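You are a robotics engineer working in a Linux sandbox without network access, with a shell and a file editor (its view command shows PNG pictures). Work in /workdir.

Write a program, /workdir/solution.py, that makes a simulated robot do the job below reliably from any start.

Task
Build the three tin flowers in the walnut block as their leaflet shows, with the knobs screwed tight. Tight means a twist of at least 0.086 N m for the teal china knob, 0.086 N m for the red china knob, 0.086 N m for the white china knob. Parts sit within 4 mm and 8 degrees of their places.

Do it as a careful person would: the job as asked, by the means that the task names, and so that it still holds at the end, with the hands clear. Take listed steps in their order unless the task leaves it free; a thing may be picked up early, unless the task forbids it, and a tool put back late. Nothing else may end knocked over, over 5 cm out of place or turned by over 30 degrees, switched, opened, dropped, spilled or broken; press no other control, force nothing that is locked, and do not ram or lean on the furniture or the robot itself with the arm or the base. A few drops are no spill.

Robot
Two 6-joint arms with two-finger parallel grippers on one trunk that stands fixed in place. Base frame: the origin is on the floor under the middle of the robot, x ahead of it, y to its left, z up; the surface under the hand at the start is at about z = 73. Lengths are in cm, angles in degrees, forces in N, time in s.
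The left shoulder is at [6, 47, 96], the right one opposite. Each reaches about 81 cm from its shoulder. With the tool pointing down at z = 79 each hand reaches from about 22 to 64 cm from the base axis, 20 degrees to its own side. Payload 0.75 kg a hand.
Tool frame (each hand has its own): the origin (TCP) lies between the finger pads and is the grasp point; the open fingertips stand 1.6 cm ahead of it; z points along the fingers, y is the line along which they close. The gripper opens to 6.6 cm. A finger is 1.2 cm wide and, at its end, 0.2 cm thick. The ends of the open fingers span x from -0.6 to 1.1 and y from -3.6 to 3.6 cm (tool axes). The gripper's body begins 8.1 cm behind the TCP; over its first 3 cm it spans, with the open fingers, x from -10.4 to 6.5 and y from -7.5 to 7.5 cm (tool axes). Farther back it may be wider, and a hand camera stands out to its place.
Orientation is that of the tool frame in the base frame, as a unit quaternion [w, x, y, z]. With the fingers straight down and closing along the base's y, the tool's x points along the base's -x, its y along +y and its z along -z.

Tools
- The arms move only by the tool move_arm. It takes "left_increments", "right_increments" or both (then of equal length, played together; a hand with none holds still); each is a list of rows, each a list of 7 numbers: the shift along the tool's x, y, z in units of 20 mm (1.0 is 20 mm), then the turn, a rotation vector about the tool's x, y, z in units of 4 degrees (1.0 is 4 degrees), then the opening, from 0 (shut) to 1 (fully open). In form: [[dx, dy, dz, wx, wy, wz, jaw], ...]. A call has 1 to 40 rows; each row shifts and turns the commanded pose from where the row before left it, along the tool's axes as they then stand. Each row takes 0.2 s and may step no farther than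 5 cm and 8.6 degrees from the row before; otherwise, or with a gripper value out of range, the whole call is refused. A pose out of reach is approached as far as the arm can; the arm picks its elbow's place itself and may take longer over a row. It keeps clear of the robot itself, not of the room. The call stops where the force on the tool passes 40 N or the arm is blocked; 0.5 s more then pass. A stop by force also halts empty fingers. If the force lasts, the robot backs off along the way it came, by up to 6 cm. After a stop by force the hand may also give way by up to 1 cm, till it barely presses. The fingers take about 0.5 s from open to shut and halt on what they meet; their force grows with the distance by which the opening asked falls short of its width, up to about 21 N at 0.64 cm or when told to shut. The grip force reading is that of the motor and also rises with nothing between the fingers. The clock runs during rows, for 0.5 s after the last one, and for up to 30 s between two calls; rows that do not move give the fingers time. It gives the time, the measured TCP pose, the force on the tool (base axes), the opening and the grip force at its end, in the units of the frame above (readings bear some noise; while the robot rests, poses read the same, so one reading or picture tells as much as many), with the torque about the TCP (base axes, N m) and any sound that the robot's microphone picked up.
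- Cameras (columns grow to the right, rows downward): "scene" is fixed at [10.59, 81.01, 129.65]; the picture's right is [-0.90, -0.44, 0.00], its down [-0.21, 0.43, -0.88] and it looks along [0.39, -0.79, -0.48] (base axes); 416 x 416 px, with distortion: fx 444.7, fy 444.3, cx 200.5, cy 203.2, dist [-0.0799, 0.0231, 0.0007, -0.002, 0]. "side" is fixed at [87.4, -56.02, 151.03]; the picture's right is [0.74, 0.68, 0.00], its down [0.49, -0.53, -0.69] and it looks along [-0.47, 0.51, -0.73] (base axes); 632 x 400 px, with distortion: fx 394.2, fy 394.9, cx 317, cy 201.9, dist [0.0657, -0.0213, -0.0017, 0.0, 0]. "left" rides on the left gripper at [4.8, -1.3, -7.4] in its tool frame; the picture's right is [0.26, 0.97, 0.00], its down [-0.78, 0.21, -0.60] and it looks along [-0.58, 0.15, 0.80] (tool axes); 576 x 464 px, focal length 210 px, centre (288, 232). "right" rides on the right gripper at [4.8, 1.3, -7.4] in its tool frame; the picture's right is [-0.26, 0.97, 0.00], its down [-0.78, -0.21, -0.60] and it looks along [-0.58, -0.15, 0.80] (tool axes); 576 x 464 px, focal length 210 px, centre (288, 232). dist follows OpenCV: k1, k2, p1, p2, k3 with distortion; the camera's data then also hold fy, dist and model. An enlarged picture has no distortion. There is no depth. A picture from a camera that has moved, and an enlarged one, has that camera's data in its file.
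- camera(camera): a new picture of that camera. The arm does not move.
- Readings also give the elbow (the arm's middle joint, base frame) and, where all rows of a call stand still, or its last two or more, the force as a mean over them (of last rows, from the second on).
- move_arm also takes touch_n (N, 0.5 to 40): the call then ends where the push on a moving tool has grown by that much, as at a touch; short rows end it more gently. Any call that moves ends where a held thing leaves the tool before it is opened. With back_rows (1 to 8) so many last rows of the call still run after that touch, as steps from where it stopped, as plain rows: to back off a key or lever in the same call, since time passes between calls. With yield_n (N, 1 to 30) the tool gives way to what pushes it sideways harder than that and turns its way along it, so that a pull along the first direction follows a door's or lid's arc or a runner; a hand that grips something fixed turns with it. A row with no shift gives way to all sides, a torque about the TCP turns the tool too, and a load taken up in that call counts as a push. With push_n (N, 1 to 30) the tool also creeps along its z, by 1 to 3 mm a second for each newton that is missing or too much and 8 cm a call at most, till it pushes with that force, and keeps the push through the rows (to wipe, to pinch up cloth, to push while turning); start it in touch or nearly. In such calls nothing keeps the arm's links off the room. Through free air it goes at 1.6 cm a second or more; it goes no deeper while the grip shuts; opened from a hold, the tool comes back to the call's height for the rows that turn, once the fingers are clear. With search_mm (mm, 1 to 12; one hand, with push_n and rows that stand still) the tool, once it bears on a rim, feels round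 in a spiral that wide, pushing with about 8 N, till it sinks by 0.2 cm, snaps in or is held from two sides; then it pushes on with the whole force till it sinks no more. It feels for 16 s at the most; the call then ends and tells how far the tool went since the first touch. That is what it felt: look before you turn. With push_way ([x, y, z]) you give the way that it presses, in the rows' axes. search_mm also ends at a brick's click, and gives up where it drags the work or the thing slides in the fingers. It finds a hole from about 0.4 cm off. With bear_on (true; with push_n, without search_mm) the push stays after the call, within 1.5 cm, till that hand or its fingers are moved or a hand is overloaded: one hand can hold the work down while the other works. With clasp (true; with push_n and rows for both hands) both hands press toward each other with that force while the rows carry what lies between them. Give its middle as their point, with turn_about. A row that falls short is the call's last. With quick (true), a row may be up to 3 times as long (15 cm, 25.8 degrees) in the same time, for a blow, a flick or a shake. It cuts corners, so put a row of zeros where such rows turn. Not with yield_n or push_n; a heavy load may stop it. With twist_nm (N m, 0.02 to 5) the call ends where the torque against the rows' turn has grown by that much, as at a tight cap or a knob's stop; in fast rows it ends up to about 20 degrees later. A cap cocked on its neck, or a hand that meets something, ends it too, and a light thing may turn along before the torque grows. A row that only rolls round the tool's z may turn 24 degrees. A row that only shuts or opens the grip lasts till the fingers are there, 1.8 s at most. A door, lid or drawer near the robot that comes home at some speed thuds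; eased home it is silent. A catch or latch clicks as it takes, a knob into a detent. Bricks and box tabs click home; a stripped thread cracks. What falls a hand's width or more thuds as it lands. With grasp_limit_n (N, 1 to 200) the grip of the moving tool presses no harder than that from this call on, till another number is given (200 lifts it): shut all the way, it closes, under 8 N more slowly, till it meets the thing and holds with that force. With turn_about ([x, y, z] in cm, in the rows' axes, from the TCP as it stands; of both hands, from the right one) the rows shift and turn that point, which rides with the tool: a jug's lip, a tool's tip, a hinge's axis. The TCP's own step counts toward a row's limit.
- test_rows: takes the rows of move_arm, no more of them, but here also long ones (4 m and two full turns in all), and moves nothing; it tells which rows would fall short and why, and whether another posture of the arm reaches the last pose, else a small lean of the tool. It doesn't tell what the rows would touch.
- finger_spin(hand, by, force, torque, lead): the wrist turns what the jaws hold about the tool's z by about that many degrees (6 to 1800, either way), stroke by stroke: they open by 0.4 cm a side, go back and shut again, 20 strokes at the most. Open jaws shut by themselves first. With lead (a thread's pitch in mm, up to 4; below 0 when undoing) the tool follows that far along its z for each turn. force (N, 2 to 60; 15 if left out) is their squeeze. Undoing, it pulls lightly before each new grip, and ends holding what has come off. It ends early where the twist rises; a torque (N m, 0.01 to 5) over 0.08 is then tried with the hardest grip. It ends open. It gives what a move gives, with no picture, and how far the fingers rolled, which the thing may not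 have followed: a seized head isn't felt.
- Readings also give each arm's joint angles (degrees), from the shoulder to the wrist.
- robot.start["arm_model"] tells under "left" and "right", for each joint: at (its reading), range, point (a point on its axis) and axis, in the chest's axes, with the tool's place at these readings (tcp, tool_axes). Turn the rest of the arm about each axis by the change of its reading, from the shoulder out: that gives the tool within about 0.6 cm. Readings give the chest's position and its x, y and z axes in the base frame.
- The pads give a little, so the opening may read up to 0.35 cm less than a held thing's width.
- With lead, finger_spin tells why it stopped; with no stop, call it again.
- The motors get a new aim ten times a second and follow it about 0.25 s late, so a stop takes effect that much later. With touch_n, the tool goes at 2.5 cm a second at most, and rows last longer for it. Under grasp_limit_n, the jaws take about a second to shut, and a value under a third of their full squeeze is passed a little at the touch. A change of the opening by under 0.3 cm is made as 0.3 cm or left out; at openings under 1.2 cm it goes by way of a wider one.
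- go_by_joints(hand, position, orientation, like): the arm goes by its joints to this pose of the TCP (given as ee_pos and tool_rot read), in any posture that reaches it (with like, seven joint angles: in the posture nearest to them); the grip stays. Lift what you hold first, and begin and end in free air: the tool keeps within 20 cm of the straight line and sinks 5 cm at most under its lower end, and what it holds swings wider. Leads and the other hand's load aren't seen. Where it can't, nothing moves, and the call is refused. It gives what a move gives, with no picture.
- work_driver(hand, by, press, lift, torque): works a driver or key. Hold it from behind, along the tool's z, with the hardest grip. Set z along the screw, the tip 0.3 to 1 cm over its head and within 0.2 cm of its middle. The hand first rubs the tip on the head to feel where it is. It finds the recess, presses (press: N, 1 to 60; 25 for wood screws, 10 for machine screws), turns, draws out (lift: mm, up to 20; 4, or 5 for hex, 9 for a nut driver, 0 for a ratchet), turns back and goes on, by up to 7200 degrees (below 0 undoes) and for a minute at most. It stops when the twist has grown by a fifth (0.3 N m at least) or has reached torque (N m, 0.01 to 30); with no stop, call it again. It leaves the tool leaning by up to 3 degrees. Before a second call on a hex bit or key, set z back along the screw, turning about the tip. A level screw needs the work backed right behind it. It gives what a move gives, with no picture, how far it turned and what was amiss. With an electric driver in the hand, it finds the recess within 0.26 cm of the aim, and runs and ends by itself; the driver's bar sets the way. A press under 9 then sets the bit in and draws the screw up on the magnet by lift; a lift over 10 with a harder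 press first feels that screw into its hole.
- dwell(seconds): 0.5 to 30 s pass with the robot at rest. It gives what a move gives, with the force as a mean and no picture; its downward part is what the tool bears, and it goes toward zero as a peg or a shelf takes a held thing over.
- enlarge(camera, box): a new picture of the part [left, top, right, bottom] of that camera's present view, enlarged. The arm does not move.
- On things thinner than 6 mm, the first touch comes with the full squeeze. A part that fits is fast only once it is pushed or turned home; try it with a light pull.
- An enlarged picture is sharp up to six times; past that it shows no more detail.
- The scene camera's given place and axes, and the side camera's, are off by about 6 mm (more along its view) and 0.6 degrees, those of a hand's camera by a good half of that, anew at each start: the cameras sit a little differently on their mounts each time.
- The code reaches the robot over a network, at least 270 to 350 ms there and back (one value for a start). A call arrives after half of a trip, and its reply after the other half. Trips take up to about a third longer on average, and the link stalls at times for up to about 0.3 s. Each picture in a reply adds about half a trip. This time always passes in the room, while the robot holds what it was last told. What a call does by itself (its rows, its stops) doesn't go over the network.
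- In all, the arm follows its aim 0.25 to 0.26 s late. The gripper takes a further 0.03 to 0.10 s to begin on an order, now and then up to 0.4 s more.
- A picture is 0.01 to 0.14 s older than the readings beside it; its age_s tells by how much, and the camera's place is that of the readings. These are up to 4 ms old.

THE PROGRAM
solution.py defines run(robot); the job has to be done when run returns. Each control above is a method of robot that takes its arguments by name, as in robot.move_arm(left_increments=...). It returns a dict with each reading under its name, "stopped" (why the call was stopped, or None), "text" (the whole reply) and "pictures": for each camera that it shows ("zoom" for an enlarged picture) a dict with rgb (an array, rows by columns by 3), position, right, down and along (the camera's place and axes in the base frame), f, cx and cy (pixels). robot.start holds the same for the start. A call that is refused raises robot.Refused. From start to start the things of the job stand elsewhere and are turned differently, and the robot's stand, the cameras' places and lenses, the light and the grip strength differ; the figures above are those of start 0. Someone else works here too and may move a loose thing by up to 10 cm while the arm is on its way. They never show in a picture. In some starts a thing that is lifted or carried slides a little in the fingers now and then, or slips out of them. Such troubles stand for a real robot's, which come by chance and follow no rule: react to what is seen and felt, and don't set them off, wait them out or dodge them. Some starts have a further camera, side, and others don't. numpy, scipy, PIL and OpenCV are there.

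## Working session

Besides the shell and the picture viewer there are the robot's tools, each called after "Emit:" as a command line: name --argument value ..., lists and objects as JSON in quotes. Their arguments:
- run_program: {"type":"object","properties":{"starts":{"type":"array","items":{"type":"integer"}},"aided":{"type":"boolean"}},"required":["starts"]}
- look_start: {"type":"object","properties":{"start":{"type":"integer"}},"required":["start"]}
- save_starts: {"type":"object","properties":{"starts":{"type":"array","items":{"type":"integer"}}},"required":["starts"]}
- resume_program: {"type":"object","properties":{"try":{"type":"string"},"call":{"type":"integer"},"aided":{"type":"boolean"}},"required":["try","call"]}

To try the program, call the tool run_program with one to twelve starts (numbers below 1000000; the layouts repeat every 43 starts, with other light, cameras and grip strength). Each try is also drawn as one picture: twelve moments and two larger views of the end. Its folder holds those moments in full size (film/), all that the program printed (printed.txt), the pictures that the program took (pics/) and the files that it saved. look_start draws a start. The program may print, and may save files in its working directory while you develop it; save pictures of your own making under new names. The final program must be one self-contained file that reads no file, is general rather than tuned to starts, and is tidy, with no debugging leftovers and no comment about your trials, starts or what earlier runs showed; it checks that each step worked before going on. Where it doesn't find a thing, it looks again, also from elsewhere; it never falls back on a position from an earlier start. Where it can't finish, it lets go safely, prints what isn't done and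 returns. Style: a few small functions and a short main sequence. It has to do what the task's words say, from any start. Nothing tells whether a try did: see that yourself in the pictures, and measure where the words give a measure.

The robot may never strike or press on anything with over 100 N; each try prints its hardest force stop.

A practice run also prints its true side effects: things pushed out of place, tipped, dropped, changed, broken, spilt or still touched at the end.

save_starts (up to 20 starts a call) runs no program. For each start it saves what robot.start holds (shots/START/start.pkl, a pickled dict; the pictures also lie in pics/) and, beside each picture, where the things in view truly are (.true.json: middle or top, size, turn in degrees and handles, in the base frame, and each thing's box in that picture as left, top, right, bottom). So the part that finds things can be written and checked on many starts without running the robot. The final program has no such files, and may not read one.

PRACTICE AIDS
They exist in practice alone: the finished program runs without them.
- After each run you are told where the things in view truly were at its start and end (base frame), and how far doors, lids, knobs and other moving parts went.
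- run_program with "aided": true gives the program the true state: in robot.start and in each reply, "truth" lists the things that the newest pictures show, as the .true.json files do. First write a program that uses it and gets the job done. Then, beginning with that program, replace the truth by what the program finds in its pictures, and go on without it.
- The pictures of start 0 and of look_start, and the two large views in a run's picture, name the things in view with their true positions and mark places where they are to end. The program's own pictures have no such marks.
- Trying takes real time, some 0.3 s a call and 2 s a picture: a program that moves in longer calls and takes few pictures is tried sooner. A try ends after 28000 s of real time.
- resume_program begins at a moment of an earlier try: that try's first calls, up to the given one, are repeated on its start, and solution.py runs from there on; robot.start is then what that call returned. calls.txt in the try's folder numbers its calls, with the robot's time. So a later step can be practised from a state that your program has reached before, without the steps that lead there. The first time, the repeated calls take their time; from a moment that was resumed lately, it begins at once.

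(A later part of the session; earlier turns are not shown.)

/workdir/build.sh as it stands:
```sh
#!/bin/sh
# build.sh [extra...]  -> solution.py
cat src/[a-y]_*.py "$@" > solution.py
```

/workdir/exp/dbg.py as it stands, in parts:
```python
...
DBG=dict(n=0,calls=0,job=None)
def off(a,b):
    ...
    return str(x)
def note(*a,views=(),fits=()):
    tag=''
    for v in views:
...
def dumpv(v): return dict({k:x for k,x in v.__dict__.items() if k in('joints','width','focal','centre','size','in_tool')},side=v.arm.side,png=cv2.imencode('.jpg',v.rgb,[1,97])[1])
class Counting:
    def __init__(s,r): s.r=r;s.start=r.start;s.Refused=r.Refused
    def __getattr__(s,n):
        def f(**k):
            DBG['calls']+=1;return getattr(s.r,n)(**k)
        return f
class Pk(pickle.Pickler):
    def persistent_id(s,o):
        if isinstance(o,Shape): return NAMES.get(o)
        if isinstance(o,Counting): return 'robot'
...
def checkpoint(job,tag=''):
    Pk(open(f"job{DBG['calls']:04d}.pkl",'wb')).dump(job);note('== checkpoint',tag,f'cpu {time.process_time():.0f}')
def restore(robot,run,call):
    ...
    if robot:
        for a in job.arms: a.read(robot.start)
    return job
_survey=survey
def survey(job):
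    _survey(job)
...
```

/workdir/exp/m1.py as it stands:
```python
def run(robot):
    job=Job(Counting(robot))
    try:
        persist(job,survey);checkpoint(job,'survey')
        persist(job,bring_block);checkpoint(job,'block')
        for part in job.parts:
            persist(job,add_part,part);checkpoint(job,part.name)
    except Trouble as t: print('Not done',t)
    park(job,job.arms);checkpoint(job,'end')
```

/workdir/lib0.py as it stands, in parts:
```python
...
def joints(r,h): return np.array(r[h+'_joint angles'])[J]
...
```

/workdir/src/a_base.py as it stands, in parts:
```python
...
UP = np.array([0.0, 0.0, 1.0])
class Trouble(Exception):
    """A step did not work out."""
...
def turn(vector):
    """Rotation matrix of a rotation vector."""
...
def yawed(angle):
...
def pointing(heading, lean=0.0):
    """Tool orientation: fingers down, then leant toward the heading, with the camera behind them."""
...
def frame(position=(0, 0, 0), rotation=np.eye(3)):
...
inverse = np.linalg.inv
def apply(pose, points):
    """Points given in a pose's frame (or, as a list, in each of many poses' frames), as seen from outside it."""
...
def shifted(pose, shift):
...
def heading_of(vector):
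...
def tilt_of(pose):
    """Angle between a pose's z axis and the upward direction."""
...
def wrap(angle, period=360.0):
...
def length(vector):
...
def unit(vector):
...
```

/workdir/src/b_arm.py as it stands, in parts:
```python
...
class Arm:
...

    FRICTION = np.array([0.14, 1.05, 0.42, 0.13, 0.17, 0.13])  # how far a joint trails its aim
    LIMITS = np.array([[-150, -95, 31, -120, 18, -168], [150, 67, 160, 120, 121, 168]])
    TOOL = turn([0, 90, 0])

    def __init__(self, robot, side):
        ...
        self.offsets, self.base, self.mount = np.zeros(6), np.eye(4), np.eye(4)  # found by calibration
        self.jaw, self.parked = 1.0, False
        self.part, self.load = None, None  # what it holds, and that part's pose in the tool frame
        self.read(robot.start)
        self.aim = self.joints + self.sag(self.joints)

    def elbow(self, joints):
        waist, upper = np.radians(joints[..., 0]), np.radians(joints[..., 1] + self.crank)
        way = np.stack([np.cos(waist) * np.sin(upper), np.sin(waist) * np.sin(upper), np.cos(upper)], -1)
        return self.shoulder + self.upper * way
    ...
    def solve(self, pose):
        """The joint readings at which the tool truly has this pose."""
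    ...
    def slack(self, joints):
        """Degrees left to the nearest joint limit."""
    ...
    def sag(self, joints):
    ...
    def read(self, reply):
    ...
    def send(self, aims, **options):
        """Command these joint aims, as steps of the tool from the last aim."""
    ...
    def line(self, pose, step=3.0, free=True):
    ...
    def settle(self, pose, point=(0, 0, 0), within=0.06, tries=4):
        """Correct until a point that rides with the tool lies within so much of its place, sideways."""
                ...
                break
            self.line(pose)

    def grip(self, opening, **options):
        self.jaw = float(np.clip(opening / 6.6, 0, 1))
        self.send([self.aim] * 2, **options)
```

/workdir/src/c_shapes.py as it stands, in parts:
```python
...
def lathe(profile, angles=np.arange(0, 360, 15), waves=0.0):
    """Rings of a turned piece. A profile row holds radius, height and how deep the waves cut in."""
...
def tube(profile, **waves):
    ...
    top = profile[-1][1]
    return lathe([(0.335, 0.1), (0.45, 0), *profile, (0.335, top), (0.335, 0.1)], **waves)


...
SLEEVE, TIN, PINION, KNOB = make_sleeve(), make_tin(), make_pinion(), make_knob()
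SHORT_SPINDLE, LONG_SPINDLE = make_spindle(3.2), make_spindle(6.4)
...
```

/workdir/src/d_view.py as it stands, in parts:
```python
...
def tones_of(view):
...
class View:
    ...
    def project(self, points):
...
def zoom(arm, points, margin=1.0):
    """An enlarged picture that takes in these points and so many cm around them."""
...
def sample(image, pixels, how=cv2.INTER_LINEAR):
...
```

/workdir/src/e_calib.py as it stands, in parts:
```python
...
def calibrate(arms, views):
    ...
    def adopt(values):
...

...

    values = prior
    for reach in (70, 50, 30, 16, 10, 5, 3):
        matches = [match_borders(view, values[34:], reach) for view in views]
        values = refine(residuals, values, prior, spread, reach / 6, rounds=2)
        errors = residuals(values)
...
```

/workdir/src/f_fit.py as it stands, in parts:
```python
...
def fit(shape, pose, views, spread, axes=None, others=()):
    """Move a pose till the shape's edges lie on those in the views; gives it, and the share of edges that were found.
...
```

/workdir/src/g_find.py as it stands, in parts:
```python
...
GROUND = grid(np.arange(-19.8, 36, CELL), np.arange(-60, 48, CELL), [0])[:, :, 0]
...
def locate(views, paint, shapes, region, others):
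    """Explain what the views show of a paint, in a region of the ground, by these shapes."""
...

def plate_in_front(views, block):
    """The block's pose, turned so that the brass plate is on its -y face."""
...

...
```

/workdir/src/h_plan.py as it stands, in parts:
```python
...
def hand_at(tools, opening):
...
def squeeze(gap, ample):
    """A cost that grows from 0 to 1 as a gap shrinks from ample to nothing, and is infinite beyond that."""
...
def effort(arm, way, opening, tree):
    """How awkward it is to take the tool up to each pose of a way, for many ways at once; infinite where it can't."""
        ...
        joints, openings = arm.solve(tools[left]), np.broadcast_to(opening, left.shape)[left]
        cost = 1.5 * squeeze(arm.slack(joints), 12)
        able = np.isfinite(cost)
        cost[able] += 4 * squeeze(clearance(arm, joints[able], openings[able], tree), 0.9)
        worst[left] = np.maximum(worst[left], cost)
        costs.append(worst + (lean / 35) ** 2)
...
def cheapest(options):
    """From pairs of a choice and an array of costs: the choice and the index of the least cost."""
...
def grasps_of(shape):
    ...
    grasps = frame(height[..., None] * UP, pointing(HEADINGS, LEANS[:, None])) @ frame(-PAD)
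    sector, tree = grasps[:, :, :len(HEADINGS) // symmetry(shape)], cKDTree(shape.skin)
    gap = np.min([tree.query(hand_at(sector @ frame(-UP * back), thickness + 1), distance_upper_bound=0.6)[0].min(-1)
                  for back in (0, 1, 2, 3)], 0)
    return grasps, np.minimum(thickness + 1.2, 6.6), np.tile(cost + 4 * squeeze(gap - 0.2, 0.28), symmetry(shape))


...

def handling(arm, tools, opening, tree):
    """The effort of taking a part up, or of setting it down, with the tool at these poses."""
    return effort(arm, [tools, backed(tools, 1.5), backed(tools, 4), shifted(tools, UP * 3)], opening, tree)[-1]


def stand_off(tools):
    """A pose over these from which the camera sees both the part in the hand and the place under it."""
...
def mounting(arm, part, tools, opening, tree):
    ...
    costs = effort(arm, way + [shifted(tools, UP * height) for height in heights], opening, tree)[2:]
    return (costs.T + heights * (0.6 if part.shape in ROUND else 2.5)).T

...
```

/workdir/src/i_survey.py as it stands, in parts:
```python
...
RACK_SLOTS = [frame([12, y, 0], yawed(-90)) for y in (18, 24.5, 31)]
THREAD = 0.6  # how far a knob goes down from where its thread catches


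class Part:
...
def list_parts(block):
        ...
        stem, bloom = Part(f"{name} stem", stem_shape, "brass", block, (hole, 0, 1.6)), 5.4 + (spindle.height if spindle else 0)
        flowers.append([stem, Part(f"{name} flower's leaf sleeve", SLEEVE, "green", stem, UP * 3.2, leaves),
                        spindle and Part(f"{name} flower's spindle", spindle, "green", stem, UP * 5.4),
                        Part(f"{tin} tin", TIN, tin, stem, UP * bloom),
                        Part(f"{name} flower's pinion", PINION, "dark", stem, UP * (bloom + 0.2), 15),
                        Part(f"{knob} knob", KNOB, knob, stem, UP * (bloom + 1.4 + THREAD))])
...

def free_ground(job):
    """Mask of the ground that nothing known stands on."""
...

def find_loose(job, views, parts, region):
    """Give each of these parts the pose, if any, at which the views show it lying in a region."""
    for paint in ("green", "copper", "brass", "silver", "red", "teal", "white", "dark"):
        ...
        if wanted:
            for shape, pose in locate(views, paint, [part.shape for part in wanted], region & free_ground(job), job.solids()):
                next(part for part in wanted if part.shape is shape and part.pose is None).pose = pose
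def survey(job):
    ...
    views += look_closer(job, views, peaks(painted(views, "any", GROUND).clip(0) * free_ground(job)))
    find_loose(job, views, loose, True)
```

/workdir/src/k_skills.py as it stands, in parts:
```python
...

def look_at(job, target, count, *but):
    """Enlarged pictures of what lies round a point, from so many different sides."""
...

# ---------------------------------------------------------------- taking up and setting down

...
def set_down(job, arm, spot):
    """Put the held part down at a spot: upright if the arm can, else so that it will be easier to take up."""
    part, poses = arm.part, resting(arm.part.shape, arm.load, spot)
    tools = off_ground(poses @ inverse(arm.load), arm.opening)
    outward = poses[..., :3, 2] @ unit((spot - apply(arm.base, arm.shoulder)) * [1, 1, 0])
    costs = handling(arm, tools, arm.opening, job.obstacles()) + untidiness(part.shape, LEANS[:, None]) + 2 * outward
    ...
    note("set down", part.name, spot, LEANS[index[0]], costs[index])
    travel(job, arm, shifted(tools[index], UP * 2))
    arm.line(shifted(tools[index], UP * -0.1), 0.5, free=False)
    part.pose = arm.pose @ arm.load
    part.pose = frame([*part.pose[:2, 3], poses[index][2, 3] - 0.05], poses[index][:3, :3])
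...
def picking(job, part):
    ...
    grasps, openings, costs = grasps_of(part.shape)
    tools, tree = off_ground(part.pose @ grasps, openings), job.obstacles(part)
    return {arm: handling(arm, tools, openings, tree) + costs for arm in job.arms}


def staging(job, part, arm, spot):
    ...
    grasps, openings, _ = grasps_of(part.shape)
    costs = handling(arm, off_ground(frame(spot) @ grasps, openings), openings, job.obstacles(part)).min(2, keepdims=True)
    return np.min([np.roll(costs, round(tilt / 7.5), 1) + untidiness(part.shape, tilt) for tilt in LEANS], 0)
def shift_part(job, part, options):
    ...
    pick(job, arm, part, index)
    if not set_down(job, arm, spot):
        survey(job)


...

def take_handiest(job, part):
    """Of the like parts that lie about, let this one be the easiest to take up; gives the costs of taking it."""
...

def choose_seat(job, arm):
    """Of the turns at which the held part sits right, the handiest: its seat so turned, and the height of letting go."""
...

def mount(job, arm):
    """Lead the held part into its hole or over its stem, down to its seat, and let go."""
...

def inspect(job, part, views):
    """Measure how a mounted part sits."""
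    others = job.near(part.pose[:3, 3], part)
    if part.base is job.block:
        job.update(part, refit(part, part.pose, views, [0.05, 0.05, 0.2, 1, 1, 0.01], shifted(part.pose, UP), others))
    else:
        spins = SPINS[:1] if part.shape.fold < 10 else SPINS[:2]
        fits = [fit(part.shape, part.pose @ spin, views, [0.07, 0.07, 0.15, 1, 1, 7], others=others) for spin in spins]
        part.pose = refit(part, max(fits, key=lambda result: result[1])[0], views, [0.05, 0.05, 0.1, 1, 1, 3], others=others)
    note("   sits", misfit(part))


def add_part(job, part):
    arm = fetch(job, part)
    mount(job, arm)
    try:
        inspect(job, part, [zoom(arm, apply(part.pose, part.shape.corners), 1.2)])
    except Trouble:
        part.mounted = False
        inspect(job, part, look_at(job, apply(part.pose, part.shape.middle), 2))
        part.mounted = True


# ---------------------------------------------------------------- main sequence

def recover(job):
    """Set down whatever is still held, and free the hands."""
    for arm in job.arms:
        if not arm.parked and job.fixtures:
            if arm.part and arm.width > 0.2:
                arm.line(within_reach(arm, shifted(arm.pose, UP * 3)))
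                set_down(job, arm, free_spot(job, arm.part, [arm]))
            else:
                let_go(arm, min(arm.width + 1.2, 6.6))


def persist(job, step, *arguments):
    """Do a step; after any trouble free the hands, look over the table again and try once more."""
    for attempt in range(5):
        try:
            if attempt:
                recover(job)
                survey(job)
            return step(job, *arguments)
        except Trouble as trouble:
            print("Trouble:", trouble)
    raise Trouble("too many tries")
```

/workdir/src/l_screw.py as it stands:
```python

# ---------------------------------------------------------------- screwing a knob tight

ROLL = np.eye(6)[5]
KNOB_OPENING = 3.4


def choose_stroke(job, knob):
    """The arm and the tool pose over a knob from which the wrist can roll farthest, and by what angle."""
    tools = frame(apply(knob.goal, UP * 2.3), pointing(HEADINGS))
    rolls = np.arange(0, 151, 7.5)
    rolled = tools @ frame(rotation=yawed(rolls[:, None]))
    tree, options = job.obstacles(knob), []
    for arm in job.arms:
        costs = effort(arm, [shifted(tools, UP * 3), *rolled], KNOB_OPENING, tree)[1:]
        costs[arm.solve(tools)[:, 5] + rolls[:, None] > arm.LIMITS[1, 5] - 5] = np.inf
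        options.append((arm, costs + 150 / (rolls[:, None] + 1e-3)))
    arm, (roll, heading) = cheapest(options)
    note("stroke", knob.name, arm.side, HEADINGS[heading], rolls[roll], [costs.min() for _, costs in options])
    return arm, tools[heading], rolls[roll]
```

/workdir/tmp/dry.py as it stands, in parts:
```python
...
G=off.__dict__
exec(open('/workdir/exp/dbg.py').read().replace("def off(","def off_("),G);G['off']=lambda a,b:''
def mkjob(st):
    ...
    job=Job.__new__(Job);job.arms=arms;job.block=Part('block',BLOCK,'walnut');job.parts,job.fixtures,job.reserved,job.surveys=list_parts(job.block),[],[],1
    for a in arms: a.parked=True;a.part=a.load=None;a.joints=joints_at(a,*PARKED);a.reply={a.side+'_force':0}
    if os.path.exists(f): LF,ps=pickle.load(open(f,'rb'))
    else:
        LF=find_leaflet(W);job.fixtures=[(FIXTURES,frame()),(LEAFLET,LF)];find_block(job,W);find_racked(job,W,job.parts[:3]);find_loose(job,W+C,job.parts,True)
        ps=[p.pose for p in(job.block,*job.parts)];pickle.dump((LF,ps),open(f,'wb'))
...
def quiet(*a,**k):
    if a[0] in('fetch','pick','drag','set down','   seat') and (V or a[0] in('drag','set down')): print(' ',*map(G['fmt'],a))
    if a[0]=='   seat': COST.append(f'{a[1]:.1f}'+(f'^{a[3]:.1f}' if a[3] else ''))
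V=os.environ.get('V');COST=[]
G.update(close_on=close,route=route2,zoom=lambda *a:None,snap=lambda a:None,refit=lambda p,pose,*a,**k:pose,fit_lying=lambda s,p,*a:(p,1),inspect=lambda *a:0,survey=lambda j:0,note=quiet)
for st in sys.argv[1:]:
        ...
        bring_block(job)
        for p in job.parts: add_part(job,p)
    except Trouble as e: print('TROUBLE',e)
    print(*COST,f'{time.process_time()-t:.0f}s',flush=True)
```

View /workdir/tmp/m.png

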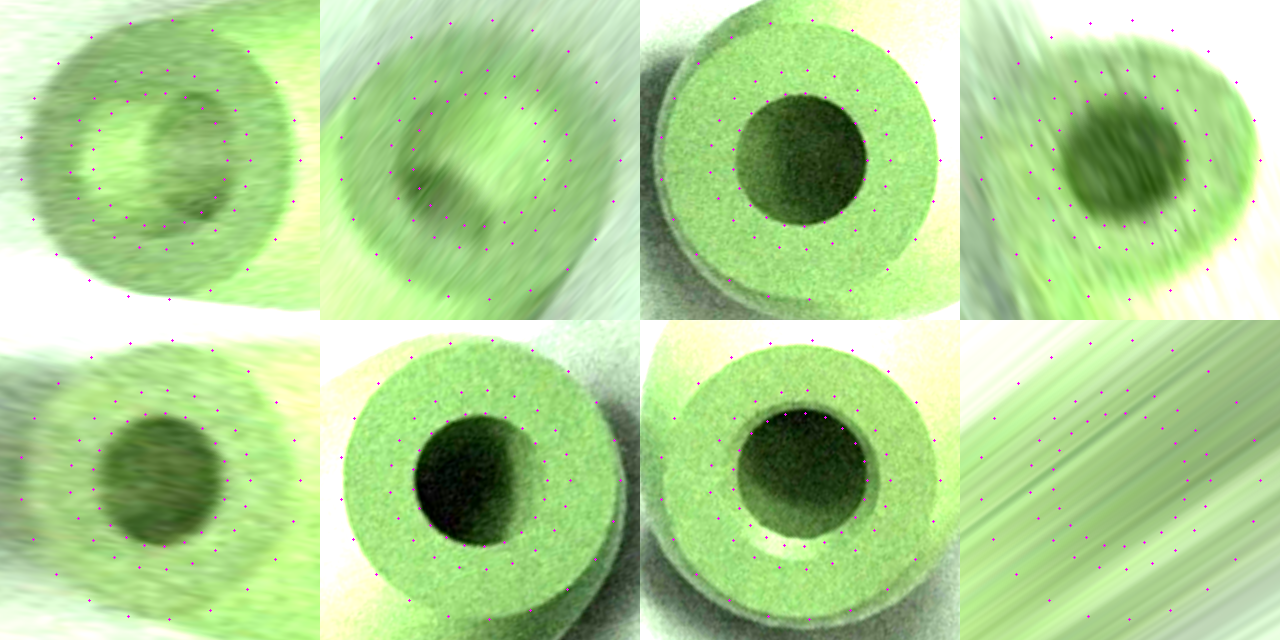

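```bash
cd /workdir && cp -r src tmp/src_0031 && python3 - <<'E'
def sub(f,*pairs):
    s=open(f).read()
    for a,b in zip(pairs[::2],pairs[1::2]):
        assert s.count(a)==1,(f,a,s.count(a))
        s=s.replace(a,b)
    open(f,'w').write(s)
open('tmp/ed.py','w').write('''def sub(f,*pairs):
    f='/workdir/'+f;s=open(f).read()
    for a,b in zip(pairs[::2],pairs[1::2]):
        assert s.count(a)==1,(f,a,s.count(a))
        s=s.replace(a,b)
    open(f,'w').write(s)
def cut(f,a,b,new):
    f='/workdir/'+f;s=open(f).read();i=s.index(a);j=s.index(b,i+1) if b else len(s)
    open(f,'w').write(s[:i]+new+s[j:])
''')
E
cd tmp && python3 - <<'E'
from ed import *
sub('src/c_shapes.py','[(0.335, 0.1), (0.45, 0), *profile, (0.335, top), (0.335, 0.1)]','[(0.335, 0.07), (0.41, 0), *profile, (0.335, top), (0.335, 0.07)]')
sub('src/b_arm.py','[[-150, -95, 31,','[[-150, -95, 33,',
'''        self.jaw, self.parked = 1.0, False
''','''        self.jaw, self.parked, self.mishaps = 1.0, False, []  # mishaps: tool poses at which a step went wrong
''',
'''                self.aim = self.joints + self.sag(self.joints)
                raise Trouble(self.reply["stopped"])
''','''                self.aim = self.joints + self.sag(self.joints)
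                if "twist_nm" in options and "torque grew" in self.reply["stopped"]:
                    return
                raise Trouble(self.reply["stopped"])
''',
'''                break
            self.line(pose)
''','''                return
            self.line(pose)
        if length(apply(self.pose, point) - apply(pose, point)) > 0.8:
            raise Trouble("the hand does not get to its place")
''',
'''    def grip(self, opening, **options):
        self.jaw = float(np.clip(opening / 6.6, 0, 1))
        self.send([self.aim] * 2, **options)
''','''    def grip(self, opening, *onward, **options):
        """Set the jaws to an opening, then go on to these joint aims, if any."""
        self.jaw = float(np.clip(opening / 6.6, 0, 1))
        self.send([self.aim, self.aim, *onward], **options)
''')
sub('src/g_find.py','''def plate_in_front(''','''def countersink_down(views, shape, pose):
    """A lying spindle's pose, turned end for end if need be: the countersink at its foot catches the light."""
    def gleam(end):
        low = heading_of(-end[2, :3]) + np.linspace(-45, 45, 19)
        arcs = apply(end, lathe([(radius, 0) for radius in (0.34, 0.36, 0.38, 0.4, 0.54)], low))
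        facing = [view for view in views if unit(end[:3, 3] - view.pose[:3, 3]) @ end[:3, 2] > 0.15]
        tones = [sample(tones_of(view), view.project(arcs)).mean((1, 2)) for view in facing]
        note("   gleam", [tone[:-1].max() - tone[-1] for tone in tones])
        return sum(tone[:-1].max() - tone[-1] - 0.04 for tone in tones)

    return max(pose, pose @ frame(UP * shape.height, turn([180, 0, 0])), key=gleam)


def plate_in_front(''')
sub('src/h_plan.py',
'''        cost = 1.5 * squeeze(arm.slack(joints), 12)
''','''        cost = 1.5 * squeeze(arm.slack(joints), 12)
        for mishap in arm.mishaps:
            cost += 3 * (length(apply(tools[left], np.eye(3) * 6) - apply(mishap, np.eye(3) * 6)).max(-1) < 4)
''',
'''    sector, tree = grasps[:, :, :len(HEADINGS) // symmetry(shape)], cKDTree(shape.skin)
    gap = np.min([tree.query(hand_at(sector @ frame(-UP * back), thickness + 1), distance_upper_bound=0.6)[0].min(-1)
                  for back in (0, 1, 2, 3)], 0)
    return grasps, np.minimum(thickness + 1.2, 6.6), np.tile(cost + 4 * squeeze(gap - 0.2, 0.28), symmetry(shape))
''','''    sector = grasps[:, :, :len(HEADINGS) // symmetry(shape)]
    hands = np.concatenate([hand_at(backed(sector, back), thickness + 1) for back in range(4)], -2)
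    wings = np.r_[shape.skin[length(shape.skin[:, :2]) > max(thickness.max() / 2 + 0.2, 1.2)], [UP * 99]]
    body, wings = (cKDTree(skin).query(hands, distance_upper_bound=1.2)[0].min(-1) for skin in (shape.skin, wings))
    cost = cost + 4 * squeeze(body - 0.2, 0.28) + 3 * squeeze(wings, 1.1)
    return grasps, np.minimum(thickness + 1.2, 6.6), np.tile(cost, symmetry(shape))
''',
'''def handling(arm, tools, opening, tree):
    """The effort of taking a part up, or of setting it down, with the tool at these poses."""
    return effort(arm, [tools, backed(tools, 1.5), backed(tools, 4), shifted(tools, UP * 3)], opening, tree)[-1]
''','''def handling(arm, tools, opening, tree):
    """The effort of taking a part up, or of setting it down, with the tool at these poses."""
    clear = off_ground(tools, opening)
    way = [clear, backed(clear, 1.5), backed(clear, 4), shifted(clear, UP * 3)]
    return effort(arm, way, opening, tree)[-1] + 12 * tools[..., 2, 1] ** 2 + 4 * (clear - tools)[..., 2, 3]
''',
'(0.6 if part.shape in ROUND else 2.5)','(0.6 if part.shape in ROUND else 1.5 if part.shape is SLEEVE else 2.5)')
sub('src/i_survey.py',
'''THREAD = 0.6  # how far a knob goes down from where its thread catches
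''','''THREAD = 0.6  # how far a knob goes down from where its thread catches
DRAG = 5  # how far tightening a knob turns the parts under it; they are set that much ahead
''',
'UP * 3.2, leaves),','UP * 3.2, leaves + DRAG),','TIN, tin, stem, UP * bloom),','TIN, tin, stem, UP * bloom, DRAG),','UP * (bloom + 0.2), 15),','UP * (bloom + 0.2), 10 + DRAG),',
'''def free_ground(job):''','''def look_at(job, shape, pose, count):
    """Enlarged pictures of where a solid should be, from so many different sides."""
    aimed = frame(apply(pose, shape.middle), pointing(HEADINGS, np.array([[-10], [5], [20]])))
    tools, tree, views = aimed @ frame([[[[5.6, 0, -7]]], [[[8, 0, -10.5]]]]), job.obstacles(), []
    costs = {arm: effort(arm, [tools], 6.6, tree)[0] + np.reshape([0, 0.5], (2, 1, 1)) for arm in job.arms}
    for _ in range(count):
        arm, index = cheapest((arm, cost + arm.parked) for arm, cost in costs.items())
        travel(job, arm, tools[index], 6.6)
        views.append(zoom(arm, apply(pose, shape.corners), 2.5))
        for cost in costs.values():
            cost += 5 * np.clip(1 - np.abs(wrap(HEADINGS - HEADINGS[index[2]])) / 100, 0, 1)
    return views


def free_ground(job):''',
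'''def survey(job):''','''def examine(job, part):
    """Look at a part that does not stand upright from all round, to tell just how it lies; False if it is not there."""
    views, supposed = look_at(job, *part.solid, 3), part.pose
    region = length((GROUND - apply(supposed, part.shape.middle))[..., :2]) < part.shape.radius + 3
    found = locate(views, part.paint, [part.shape], region, job.solids(part))
    if found:
        part.pose = found[0][1]
        if part.shape in (SHORT_SPINDLE, LONG_SPINDLE) and tilt_of(part.pose) > 45:
            part.pose = countersink_down(views, *part.solid)
    note("examine", part.name, bool(found), tilt_of(part.pose), off(supposed, part.pose), views=views, fits=[part.solid])
    return bool(found)


def survey(job):''',
'''    find_loose(job, views, loose, True)
''','''    find_loose(job, views, loose)
    note("surveyed", survey_views=views, job=job)
    for part in loose:
        if part.pose is not None and tilt_of(part.pose) > 5:
            examine(job, part)
''',
'def find_loose(job, views, parts, region):','def find_loose(job, views, parts):','show it lying in a region.','show it lying about.','region & free_ground(job)','free_ground(job)')
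cut('src/k_skills.py','def look_at(','# ---------------------------------------------------------------- taking up','''def inspect(job, part, views):
    """Measure how a part sits on its base; it counts as mounted only if the views show it there."""
    others = job.near(part.goal[:3, 3], part)
    if part.base is job.block:
        axes, spread, starts = shifted(part.goal, UP), [0.05, 0.05, 0.2, 1, 1, 0.01], [part.goal]
    else:
        axes, spread, starts = None, [0.07, 0.07, 0.15, 1, 1, 7], part.goal @ SPINS[:len(SPINS) // symmetry(part.shape)]
    fits = [fit(part.shape, start, views, spread, axes, others) for start in starts]
    fits.append(fit(part.shape, max(fits, key=lambda result: result[1])[0], views, spread, axes, others))
    pose, share = max(fits, key=lambda result: result[1])
    part.mounted = share > 0.55
    if part.mounted:
        job.update(part, pose)
    note("   sits", part.name, share, part.mounted and misfit(part), views=views, fits=[(part.shape, pose)])
    return part.mounted


def misfit(part):
    """How high a mounted part is over its seat, and by what angle it is turned from it."""
    error = inverse(part.goal) @ part.pose
    return error[2, 3], 0 if part.shape in ROUND else wrap(heading_of(error[:3, 0]), 360 / part.shape.fold)


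def check_seat(job, arm, part):
    """Inspect a part from where the hand is, and from elsewhere if it does not show."""
    if not inspect(job, part, [zoom(arm, apply(part.goal, part.shape.corners), 1.5)]):
        if not inspect(job, part, look_at(job, part.shape, part.goal, 2)):
            raise Trouble(f"the {part.name} is not on its seat")


''')
sub('src/k_skills.py',
'''    part, poses = arm.part, resting(arm.part.shape, arm.load, spot)
    tools = off_ground(poses @ inverse(arm.load), arm.opening)
''','''    part, poses = arm.part, resting(arm.part.shape, arm.load, spot)
    tools = poses @ inverse(arm.load)
''',
'''    travel(job, arm, shifted(tools[index], UP * 2))
    arm.line(shifted(tools[index], UP * -0.1), 0.5, free=False)
''','''    tool = off_ground(tools[index], arm.opening)
    travel(job, arm, shifted(tool, UP * 2))
    arm.line(shifted(tool, UP * -0.1), 0.5, free=False)
''',
'''    tools, tree = off_ground(part.pose @ grasps, openings), job.obstacles(part)
    return {arm: handling(arm, tools, openings, tree) + costs for arm in job.arms}
''','''    tree = job.obstacles(part)
    return {arm: handling(arm, part.pose @ grasps, openings, tree) + costs for arm in job.arms}
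''',
'handling(arm, off_ground(frame(spot) @ grasps, openings), openings, job.obstacles(part))','handling(arm, frame(spot) @ grasps, openings, job.obstacles(part))',
'''    if not set_down(job, arm, spot):
        survey(job)
''','''    if not set_down(job, arm, spot) and not examine(job, part):
        raise Trouble(f"the {part.name} is not where it was set down")
''')
cut('src/k_skills.py','def take_handiest(','def choose_seat(','''def ways_to_fetch(job, part, mounts):
    """Options for a loose part, with each grasp's cost: an arm, and a spot to set it down at first, or None."""
    grasps, openings, unwilling = grasps_of(part.shape)
    picks, tree = picking(job, part), job.obstacles(part)
    options = [((arm, None), picks[arm] + mounts[arm]) for arm in job.arms]
    if min(costs.min() for _, costs in options) > 3:
        for arm in job.arms:
            for taker in job.arms:
                if np.isfinite(picks[arm].min() + mounts[taker].min()):
                    spot = free_spot(job, part, [arm, taker])
                    onward = (handling(taker, frame(spot) @ grasps, openings, tree) + unwilling + mounts[taker]).min()
                    options.append(((arm, spot), picks[arm] + staging(job, part, arm, spot) + onward + 2))
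    note("fetch", part.name, [(arm.side, spot is None, costs.min()) for (arm, spot), costs in options], [m.min() for m in mounts.values()])
    return options


def fetch(job, part):
    """Get a part, or a like one, into a hand that can mount it, by way of a free spot if it must be gripped anew."""
    grasps, openings, _ = grasps_of(part.shape)
    tree = job.obstacles(part)
    mounts = {arm: by_symmetry(part.shape, mounting(arm, part, part.goal @ grasps, openings, tree).min(0)) for arm in job.arms}
    for _ in range(5):
        ways = {other: ways_to_fetch(job, other, mounts) for other in job.parts
                if (other.shape, other.paint) == (part.shape, part.paint) and other.pose is not None and not other.mounted}
        if not ways:
            raise Trouble(f"the {part.name} is not in sight")
        best = min(ways, key=lambda other: min(costs.min() for _, costs in ways[other]))
        part.pose, best.pose = best.pose, part.pose
        (arm, spot), index = cheapest(ways[best])
        if spot is None:
            pick(job, arm, part, index)
            return arm
        shift_part(job, part, ways[best])
    raise Trouble(f"the {part.name} cannot be brought into a good grasp")


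''')
cut('src/k_skills.py','def mount(',None,'''def press_home(job, arm, seat, height):
    """Lead the held part down to a height over its seat, let go, and check that it is there."""
    part = arm.part
    tool = part.base.pose @ seat @ frame(UP * (height - 0.1)) @ inverse(arm.load)
    arm.line(tool, 0.6, free=False)
    note("   home", apply(arm.pose, arm.load[:3, 3]) - apply(tool, arm.load[:3, 3]), arm.reply[arm.side + "_force"], arm.width, arm.joints)
    part.pose, part.mounted = part.goal, True
    let_go(arm, arm.opening)
    check_seat(job, arm, part)


def mount(job, arm):
    """Lead the held part into its hole or over its stem."""
    part = arm.part
    seat, height = choose_seat(job, arm)
    for _ in range(4):
        travel(job, arm, stand_off(part.base.pose @ seat @ frame(UP * part.entry) @ inverse(arm.load)))
        line_up(job, arm)
        if engage(job, arm, seat):
            return press_home(job, arm, seat, height)
        arm.line(shifted(arm.pose, UP * 2))
    raise Trouble(f"the {part.name} does not go on")


def adjust(job, part):
    """Grip a mounted part again, if an arm can, to turn it right and press it home."""
    grasps, openings, unwilling = grasps_of(part.shape)
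    tools, tree = part.pose @ grasps, job.obstacles(part)
    way = [tools, backed(tools, 1.5), backed(tools, 4)]
    options = [(arm, effort(arm, way, openings, tree)[-1] + unwilling) for arm in job.arms]
    note("adjust", part.name, [costs.min() for _, costs in options])
    if min(costs.min() for _, costs in options) < 9:
        arm, index = cheapest(options)
        arm.opening = openings[index[0], 0, 0]
        travel(job, arm, backed(tools[index], 4), arm.opening)
        check_seat(job, arm, part)
        pose = max(part.pose @ SPINS, key=lambda spun: np.trace((spun @ grasps[index])[:3, :3].T @ tools[index][:3, :3]))
        close_on(arm, pose @ grasps[index], HOLDS[part.shape][index[0]][1])
        arm.part, arm.load = part, inverse(arm.pose) @ part.pose
        spin = heading_of((inverse(part.goal) @ part.pose)[:3, 0]) - misfit(part)[1]
        press_home(job, arm, part.seat @ frame(rotation=yawed(spin)), 0)


def add_part(job, part):
    if not part.mounted:
        mount(job, fetch(job, part))
    for _ in range(2):
        height, angle = misfit(part)
        if height > 0.25 or abs(angle) > 3:
            adjust(job, part)
''')
open('/workdir/src/l_screw.py','w').write('''

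# ---------------------------------------------------------------- screwing a knob tight

KNOB_GRIP, KNOB_OPENING = 2.3, 3.4  # the TCP's height over a knob that has just caught its thread; the open jaws' width
TWIST = 0.15  # N m beyond the wrist's own friction, well over the 0.086 that count as tight


def choose_stroke(job, knob):
    """The arm and the tool pose over a knob from which the wrist can roll far, and by what angle."""
    tools, rolls = frame(apply(knob.goal, UP * KNOB_GRIP), pointing(HEADINGS)), np.arange(0, 151, 7.5)[:, None]
    way, tree, options = [shifted(tools, UP * 4), *tools @ frame(rotation=yawed(rolls))], job.obstacles(knob), []
    for arm in job.arms:
        costs = effort(arm, way, KNOB_OPENING, tree)[1:] + 150 / (rolls + 1e-3)
        options.append((arm, np.where(arm.solve(tools)[:, 5] + rolls < arm.LIMITS[1, 5] - 5, costs, np.inf)))
    arm, (roll, heading) = cheapest(options)
    note("stroke", knob.name, arm.side, HEADINGS[heading], rolls[roll], [costs.min() for _, costs in options])
    return arm, tools[heading], rolls[roll, 0]


def screw(job, knob):
    """Turn a knob stroke by stroke, till two strokes running are stopped by its twist."""
    arm, tool, stroke = choose_stroke(job, knob)
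    travel(job, arm, shifted(tool, UP * 4), KNOB_OPENING)
    check_seat(job, arm, knob)
    tool = shifted(tool, (knob.pose - knob.goal)[:3, 3] * [1, 1, 0])
    travel(job, arm, shifted(tool, UP * 4), KNOB_OPENING)
    arm.line(shifted(tool, UP))
    arm.line(tool, 1)
    arm.settle(tool)
    start, stops = arm.aim.copy(), 0
    for _ in range(int(3000 / stroke)):
        arm.grip(KNOB_OPENING, start)
        arm.grip(0, start + np.eye(6)[5] * stroke, twist_nm=TWIST)
        stops = stops + 1 if arm.reply["stopped"] else 0
        note("   turn", _, stops, arm.joints[5] - start[5], arm.reply[arm.side + "_torque"][2], arm.width, arm.pose[:3, 3] - tool[:3, 3], [l for l in arm.reply["text"].split("\\n") if "sound" in l.lower()])
        if stops == 2 or arm.width < 2:
            break
    let_go(arm, KNOB_OPENING)
    check_seat(job, arm, knob)
    if stops < 2 or misfit(knob)[0] > 0.3 - THREAD:
        raise Trouble(f"the {knob.name} is not screwed down")
''')
open('/workdir/src/m_main.py','w').write('''

# ---------------------------------------------------------------- main sequence

def build(job, part):
    add_part(job, part)
    if part.shape is KNOB:
        screw(job, part)


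def recover(job):
    """Free the hands: set down what is still held, and see whether what slipped out fell onto its seat."""
    for arm in [arm for arm in job.arms if not arm.parked]:
        part = arm.part
        arm.mishaps.append(arm.pose)
        if part and arm.width > 0.2 and not part.mounted:
            near_base = length((arm.pose @ arm.load - part.goal)[:2, 3]) < 1
            rise = (part.goal - arm.pose @ arm.load)[2, 3] + part.entry + 1.5 if near_base else 3
            arm.line(within_reach(arm, shifted(arm.pose, UP * max(rise, 1))), 1)
            set_down(job, arm, free_spot(job, part, [arm]))
        else:
            let_go(arm, min(arm.width + 1.2, 6.6))
            if part:
                inspect(job, part, look_at(job, part.shape, part.goal, 2))


def persist(job, step, *arguments):
    """Do a step; after any trouble free the hands, look over the table again and try once more."""
    for attempt in range(5):
        try:
            if attempt and job.fixtures:
                recover(job)
                survey(job)
            return step(job, *arguments)
        except Trouble as trouble:
            print("Trouble:", trouble)
            note("TROUBLE", trouble, [(arm.side, arm.joints, arm.width) for arm in job.arms if not arm.parked])
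    raise Trouble("too many tries")
''')
sub('exp/dbg.py','def note(*a,views=(),fits=()):\n',"""def note(*a,views=(),fits=(),survey_views=None,job=None):
    if survey_views:
        Pk(open(f"job{DBG['calls']:04d}.pkl",'wb')).dump(job);pickle.dump([dumpv(v) for v in survey_views],open(f"survey{DBG['calls']:04d}.pkl",'wb'))
        a+=('block',job.block.pose[:3,3],heading_of(job.block.pose[:3,0]),'missing',[p.name for p in job.parts if p.pose is None],'tilted',[(p.name,round(float(tilt_of(p.pose)))) for p in job.parts if p.pose is not None and tilt_of(p.pose)>5])
""",
"DBG['calls']+=1;return getattr(s.r,n)(**k)","""DBG['calls']+=1
            if DBG['calls']>DBG.get('budget',1e9): raise Budget()
            r=getattr(s.r,n)(**k);DBG['t']=r.get('t',DBG.get('t'))
            if 'truth' in r and r.get('pictures'): pickle.dump((DBG['calls'],r['truth']),open('truth.pkl','ab'))
            return r""",
"class Counting:","class Budget(Exception): pass\nclass Counting:",
"f'cpu {time.process_time():.0f}'","f\"cpu {time.process_time():.0f} t {DBG.get('t')}\"",
"        for a in job.arms: a.read(robot.start)\n","        for a in job.arms: a.read(robot.start)\n    for a in job.arms: a.__dict__.setdefault('mishaps',[])\n")
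cut('exp/dbg.py','_survey=survey',None,'')
open('/workdir/exp/m1.py','w').write('''def run(robot):
    job=Job(Counting(robot));DBG['budget']=1500
    try:
        persist(job,survey);checkpoint(job,'survey')
        persist(job,bring_block);checkpoint(job,'block')
        for part in job.parts:
            persist(job,build,part);checkpoint(job,part.name)
        print('all done')
    except Trouble as t: print('Not done',t)
    except Budget: print('out of budget');return
    park(job,job.arms);checkpoint(job,'end')
''')
E
python3 - <<'E'
from ed import *
sub('tmp/dry.py',"a.parked=True;","a.parked=True;a.mishaps=[];","find_loose(job,W+C,job.parts,True)","find_loose(job,W+C,job.parts)","inspect=lambda *a:0,","inspect=lambda *a:1,examine=lambda *a:1,",
"for p in job.parts: add_part(job,p)","for p in job.parts: add_part(job,p)\n        for p in job.parts[-3:]: choose_stroke(job,p)","if a[0] in('fetch','pick','drag','set down','   seat')","if a[0]=='stroke': COST.append(f'{a[2][0]}{a[4][0]:.0f}')\n    if a[0] in('fetch','pick','drag','set down','   seat')")
E
export OMP_NUM_THREADS=1; (python3 dry.py 0 1 4 6 7 > d1.txt 2>&1 &) ; python3 dry.py 8 9 12 15 20 > d2.txt 2>&1; sleep 20; cat d1.txt d2.txt | cut -c1-170
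```

```text
== 0 [] [("middle flower's spindle", 90), ("tall flower's spindle", 90), ('brass tin', 37)]
  set down white knob [  6.60 -19.20   0.00] 0.00 0.00
  set down teal knob [-11.40 -21.60   0.00] 0.00 0.00
  drag left 7 8 (0 1 2)
  set down short flower's leaf sleeve [ 0.60  1.20  0.00] 0.00 0.15
0.2 0.0 0.0 0.2 0.0 2.6^1.4 2.2 2.2 1.1 0.0 0.0 1.3 1.4 1.6 0.0 0.0 0.0 r60 l150 r150 70s
== 1 [] [('brass tin', 37)]
  set down red knob [-11.40 -22.80   0.00] 0.00 0.00
  drag right 6 7 (0 0 2)
  set down middle flower's leaf sleeve [ 0.60  1.20  0.00] 0.00 0.16
0.0 0.4 0.0 0.0 0.2 0.8 0.4 0.2 0.7 0.0 0.0 1.3 1.4 1.4 0.1 0.0 0.0 l60 r150 r150 56s
== 4 [] [("tall flower's pinion", 44)]
  set down middle flower's leaf sleeve [-11.40  16.80   0.00] 0.00 0.00
  set down middle flower's spindle [ 1.80 42.00 -1.20] 0.00 0.00
  set down white knob [-5.40 20.40  0.00] 0.00 0.00
  set down teal knob [ -9.00 -21.60   0.00] 0.00 0.00
  drag left 5 6 (0 1 2)
  set down white knob [ 4.20  1.20  0.00] 0.00 0.72
0.2 0.0 0.1 0.7 0.2 2.6^1.4 0.0 0.0 0.0 0.0 0.0 1.3 2.0 2.7 0.4 0.0 0.0 r60 l150 r150 83s
== 6 [] [('silver tin', 29), ("tall flower's pinion", 53)]
  set down tall flower's leaf sleeve [-6.60 16.80  0.00] 0.00 0.00
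  set down short flower's pinion [  1.80 -20.40   0.00] 0.00 0.05
  drag left 5 6 (0 1 2)
  set down short flower's leaf sleeve [ 4.20  1.20  0.00] 0.00 0.06
0.2 0.0 0.0 0.2 0.0 2.6^1.4 0.0 0.2 0.0 0.0 0.2 1.3 1.5 4.4^1.1 0.0 0.0 0.4 r60 l150 r150 66s
== 7 [] [("short flower's leaf sleeve", 90)]
  set down tall flower's leaf sleeve [-6.60 42.00 -1.20] 0.00 0.00
  set down middle flower's spindle [  1.80 -42.00  -1.20] 0.00 0.00
  set down red knob [-10.20 -21.60   0.00] 0.00 0.00
  drag right 13 14 (0 1 2)
  set down middle flower's leaf sleeve [  0.60  10.80   0.00] 0.00 0.74
0.4 0.4 0.0 0.0 0.2 2.2 0.0 0.1 0.1 0.0 0.0 1.4 1.4 1.3 0.2 0.0 0.0 l60 r150 r150 60s
== 8 [] [("tall flower's pinion", 44), ('teal knob', 91)]
  set down middle flower's spindle [-11.40 -14.40   0.00] 0.00 0.00
  set down red knob [  1.80 -18.00   0.00] 0.00 0.00
  drag right 7 8 (0 1 2)
0.7 0.2 0.4 1.8 0.0 1.1 0.2 0.2 0.2 0.3 0.0 1.3 1.6 1.3 0.0 1.7 0.0 r60 l150 r150 59s
== 9 [] [("middle flower's spindle", 90)]
  set down tall flower's leaf sleeve [-11.40  16.80   0.00] 0.00 0.00
  set down brass tin [ -3.00 -21.60   0.00] 0.00 0.00
  set down middle flower's pinion [  6.60 -25.20   0.00] 0.00 0.05
  set down tall flower's pinion [ 10.20 -32.40   0.00] 0.00 0.05
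  set down red knob [ -6.60 -42.00  -1.20] 0.00 0.00
  drag left 7 8 (0 1 2)
  set down short flower's leaf sleeve [ 0.60 -0.00  0.00] 0.00 0.19
  set down middle flower's spindle [12.60 42.00 -1.20] -90.00 11.24
0.3 0.0 0.0 0.2 0.0 2.6^1.4 1.7 0.4 0.0 0.0 0.0 1.3 1.6 1.6 0.0 0.7 0.0 r60 l150 r150 89s
== 12 [] [("short flower's leaf sleeve", 89)]
  set down tall flower's leaf sleeve [-11.40  20.40   0.00] 0.00 0.00
  set down tall flower's spindle [-6.60 27.60  0.00] 0.00 0.00
  set down silver tin [-10.20 -16.80   0.00] 0.00 0.00
  drag left 5 6 (0 1 2)
  set down short flower's leaf sleeve [ 4.20  4.80  0.00] 0.00 0.12
0.2 0.0 0.0 0.2 0.0 2.6 0.2 0.1 0.0 0.1 0.0 1.3 1.5 1.4 0.0 0.0 0.0 r60 l150 r150 69s
== 15 [] []
  set down tall flower's spindle [-6.60 42.00 -1.20] 0.00 0.00
  set down middle flower's pinion [  5.40 -30.00   0.00] 0.00 0.05
  set down tall flower's pinion [ -9.00 -42.00  -1.20] 0.00 0.05
  drag right 7 8 (1 1 2)
0.7 0.0 0.2 1.7 0.0 5.1^2.8 0.0 0.2 0.0 0.2 0.0 1.3 1.6 2.4 0.1 0.2 0.0 r60 l150 r150 56s
== 20 [] [("short flower's leaf sleeve", 15), ("tall flower's pinion", 50)]
  set down middle flower's leaf sleeve [-9.00 20.40  0.00] 0.00 0.00
  set down middle flower's spindle [-9.00 28.80  0.00] 0.00 0.00
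  drag right 11 12 (0 0 2)
  set down middle flower's leaf sleeve [ 0.60  4.80  0.00] 0.00 0.23
0.2 0.4 0.0 0.0 0.2 0.8 0.4 0.0 0.1 0.0 0.0 1.3 1.4 1.4 0.1 0.0 0.0 l60 r150 r150 60s
```

```bash
cd /workdir/tmp && python3 - <<'E'
from ed import *
sub('src/k_skills.py','''    fits = [fit(part.shape, start, views, spread, axes, others) for start in starts]
''','''    if part.shape is KNOB:
        starts = np.r_[starts, shifted(starts, -UP * THREAD)]
    fits = [fit(part.shape, start, views, spread, axes, others) for start in starts]
''')
sub('src/e_calib.py','''    values = prior
    for reach in (70, 50, 30, 16, 10, 5, 3):
''','''    values = prior
    adopt(values)
    for reach in (70, 50, 30, 16, 10, 5, 3):
''')
E
cat > e4.py <<'E'
from jl import *
G['note']=lambda *a,**k:print(*map(fmt,a))
run='023_start0';job=jobat(run,'block')
for n in(57,59,61,68,71,73,76,66):
    v,((s,P),)=vload(job,run,n);print(n,end=' ');countersink_down([v],s,P)
run='023_start3'
for nm,n in(('red knob',96),("tall flower's pinion",81),('tall stem',int([l for l in open(f'/workdir/runs/{run}/printed.txt') if 'refit tall stem' in l][2].split('#')[1]))):
    job=jobat(run,nm);inspect(job,[p for p in job.parts if p.name==nm][0],[vload(job,run,n)[0]])
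E
OMP_NUM_THREADS=1 python3 e4.py; cd .. ; ./build.sh exp/dbg.py exp/m1.py; python3 -m pyflakes solution.py 2>&1 | head
```

```text
57    gleam ()
   gleam (0.13)
59    gleam (0.08)
   gleam ()
61    gleam ()
   gleam (0.00)
68    gleam ()
   gleam (-0.05)
71    gleam ()
   gleam (-0.02)
73    gleam ()
   gleam (0.00)
76    gleam ()
   gleam (0.13)
66    gleam ()
   gleam ()
   sits red knob 0.87 (-0.02 0)
   sits tall flower's pinion 0.87 (0.07 1.24)
   sits tall stem 0.80 (0.04 0.00)
python3.13: No module named pyflakes
```

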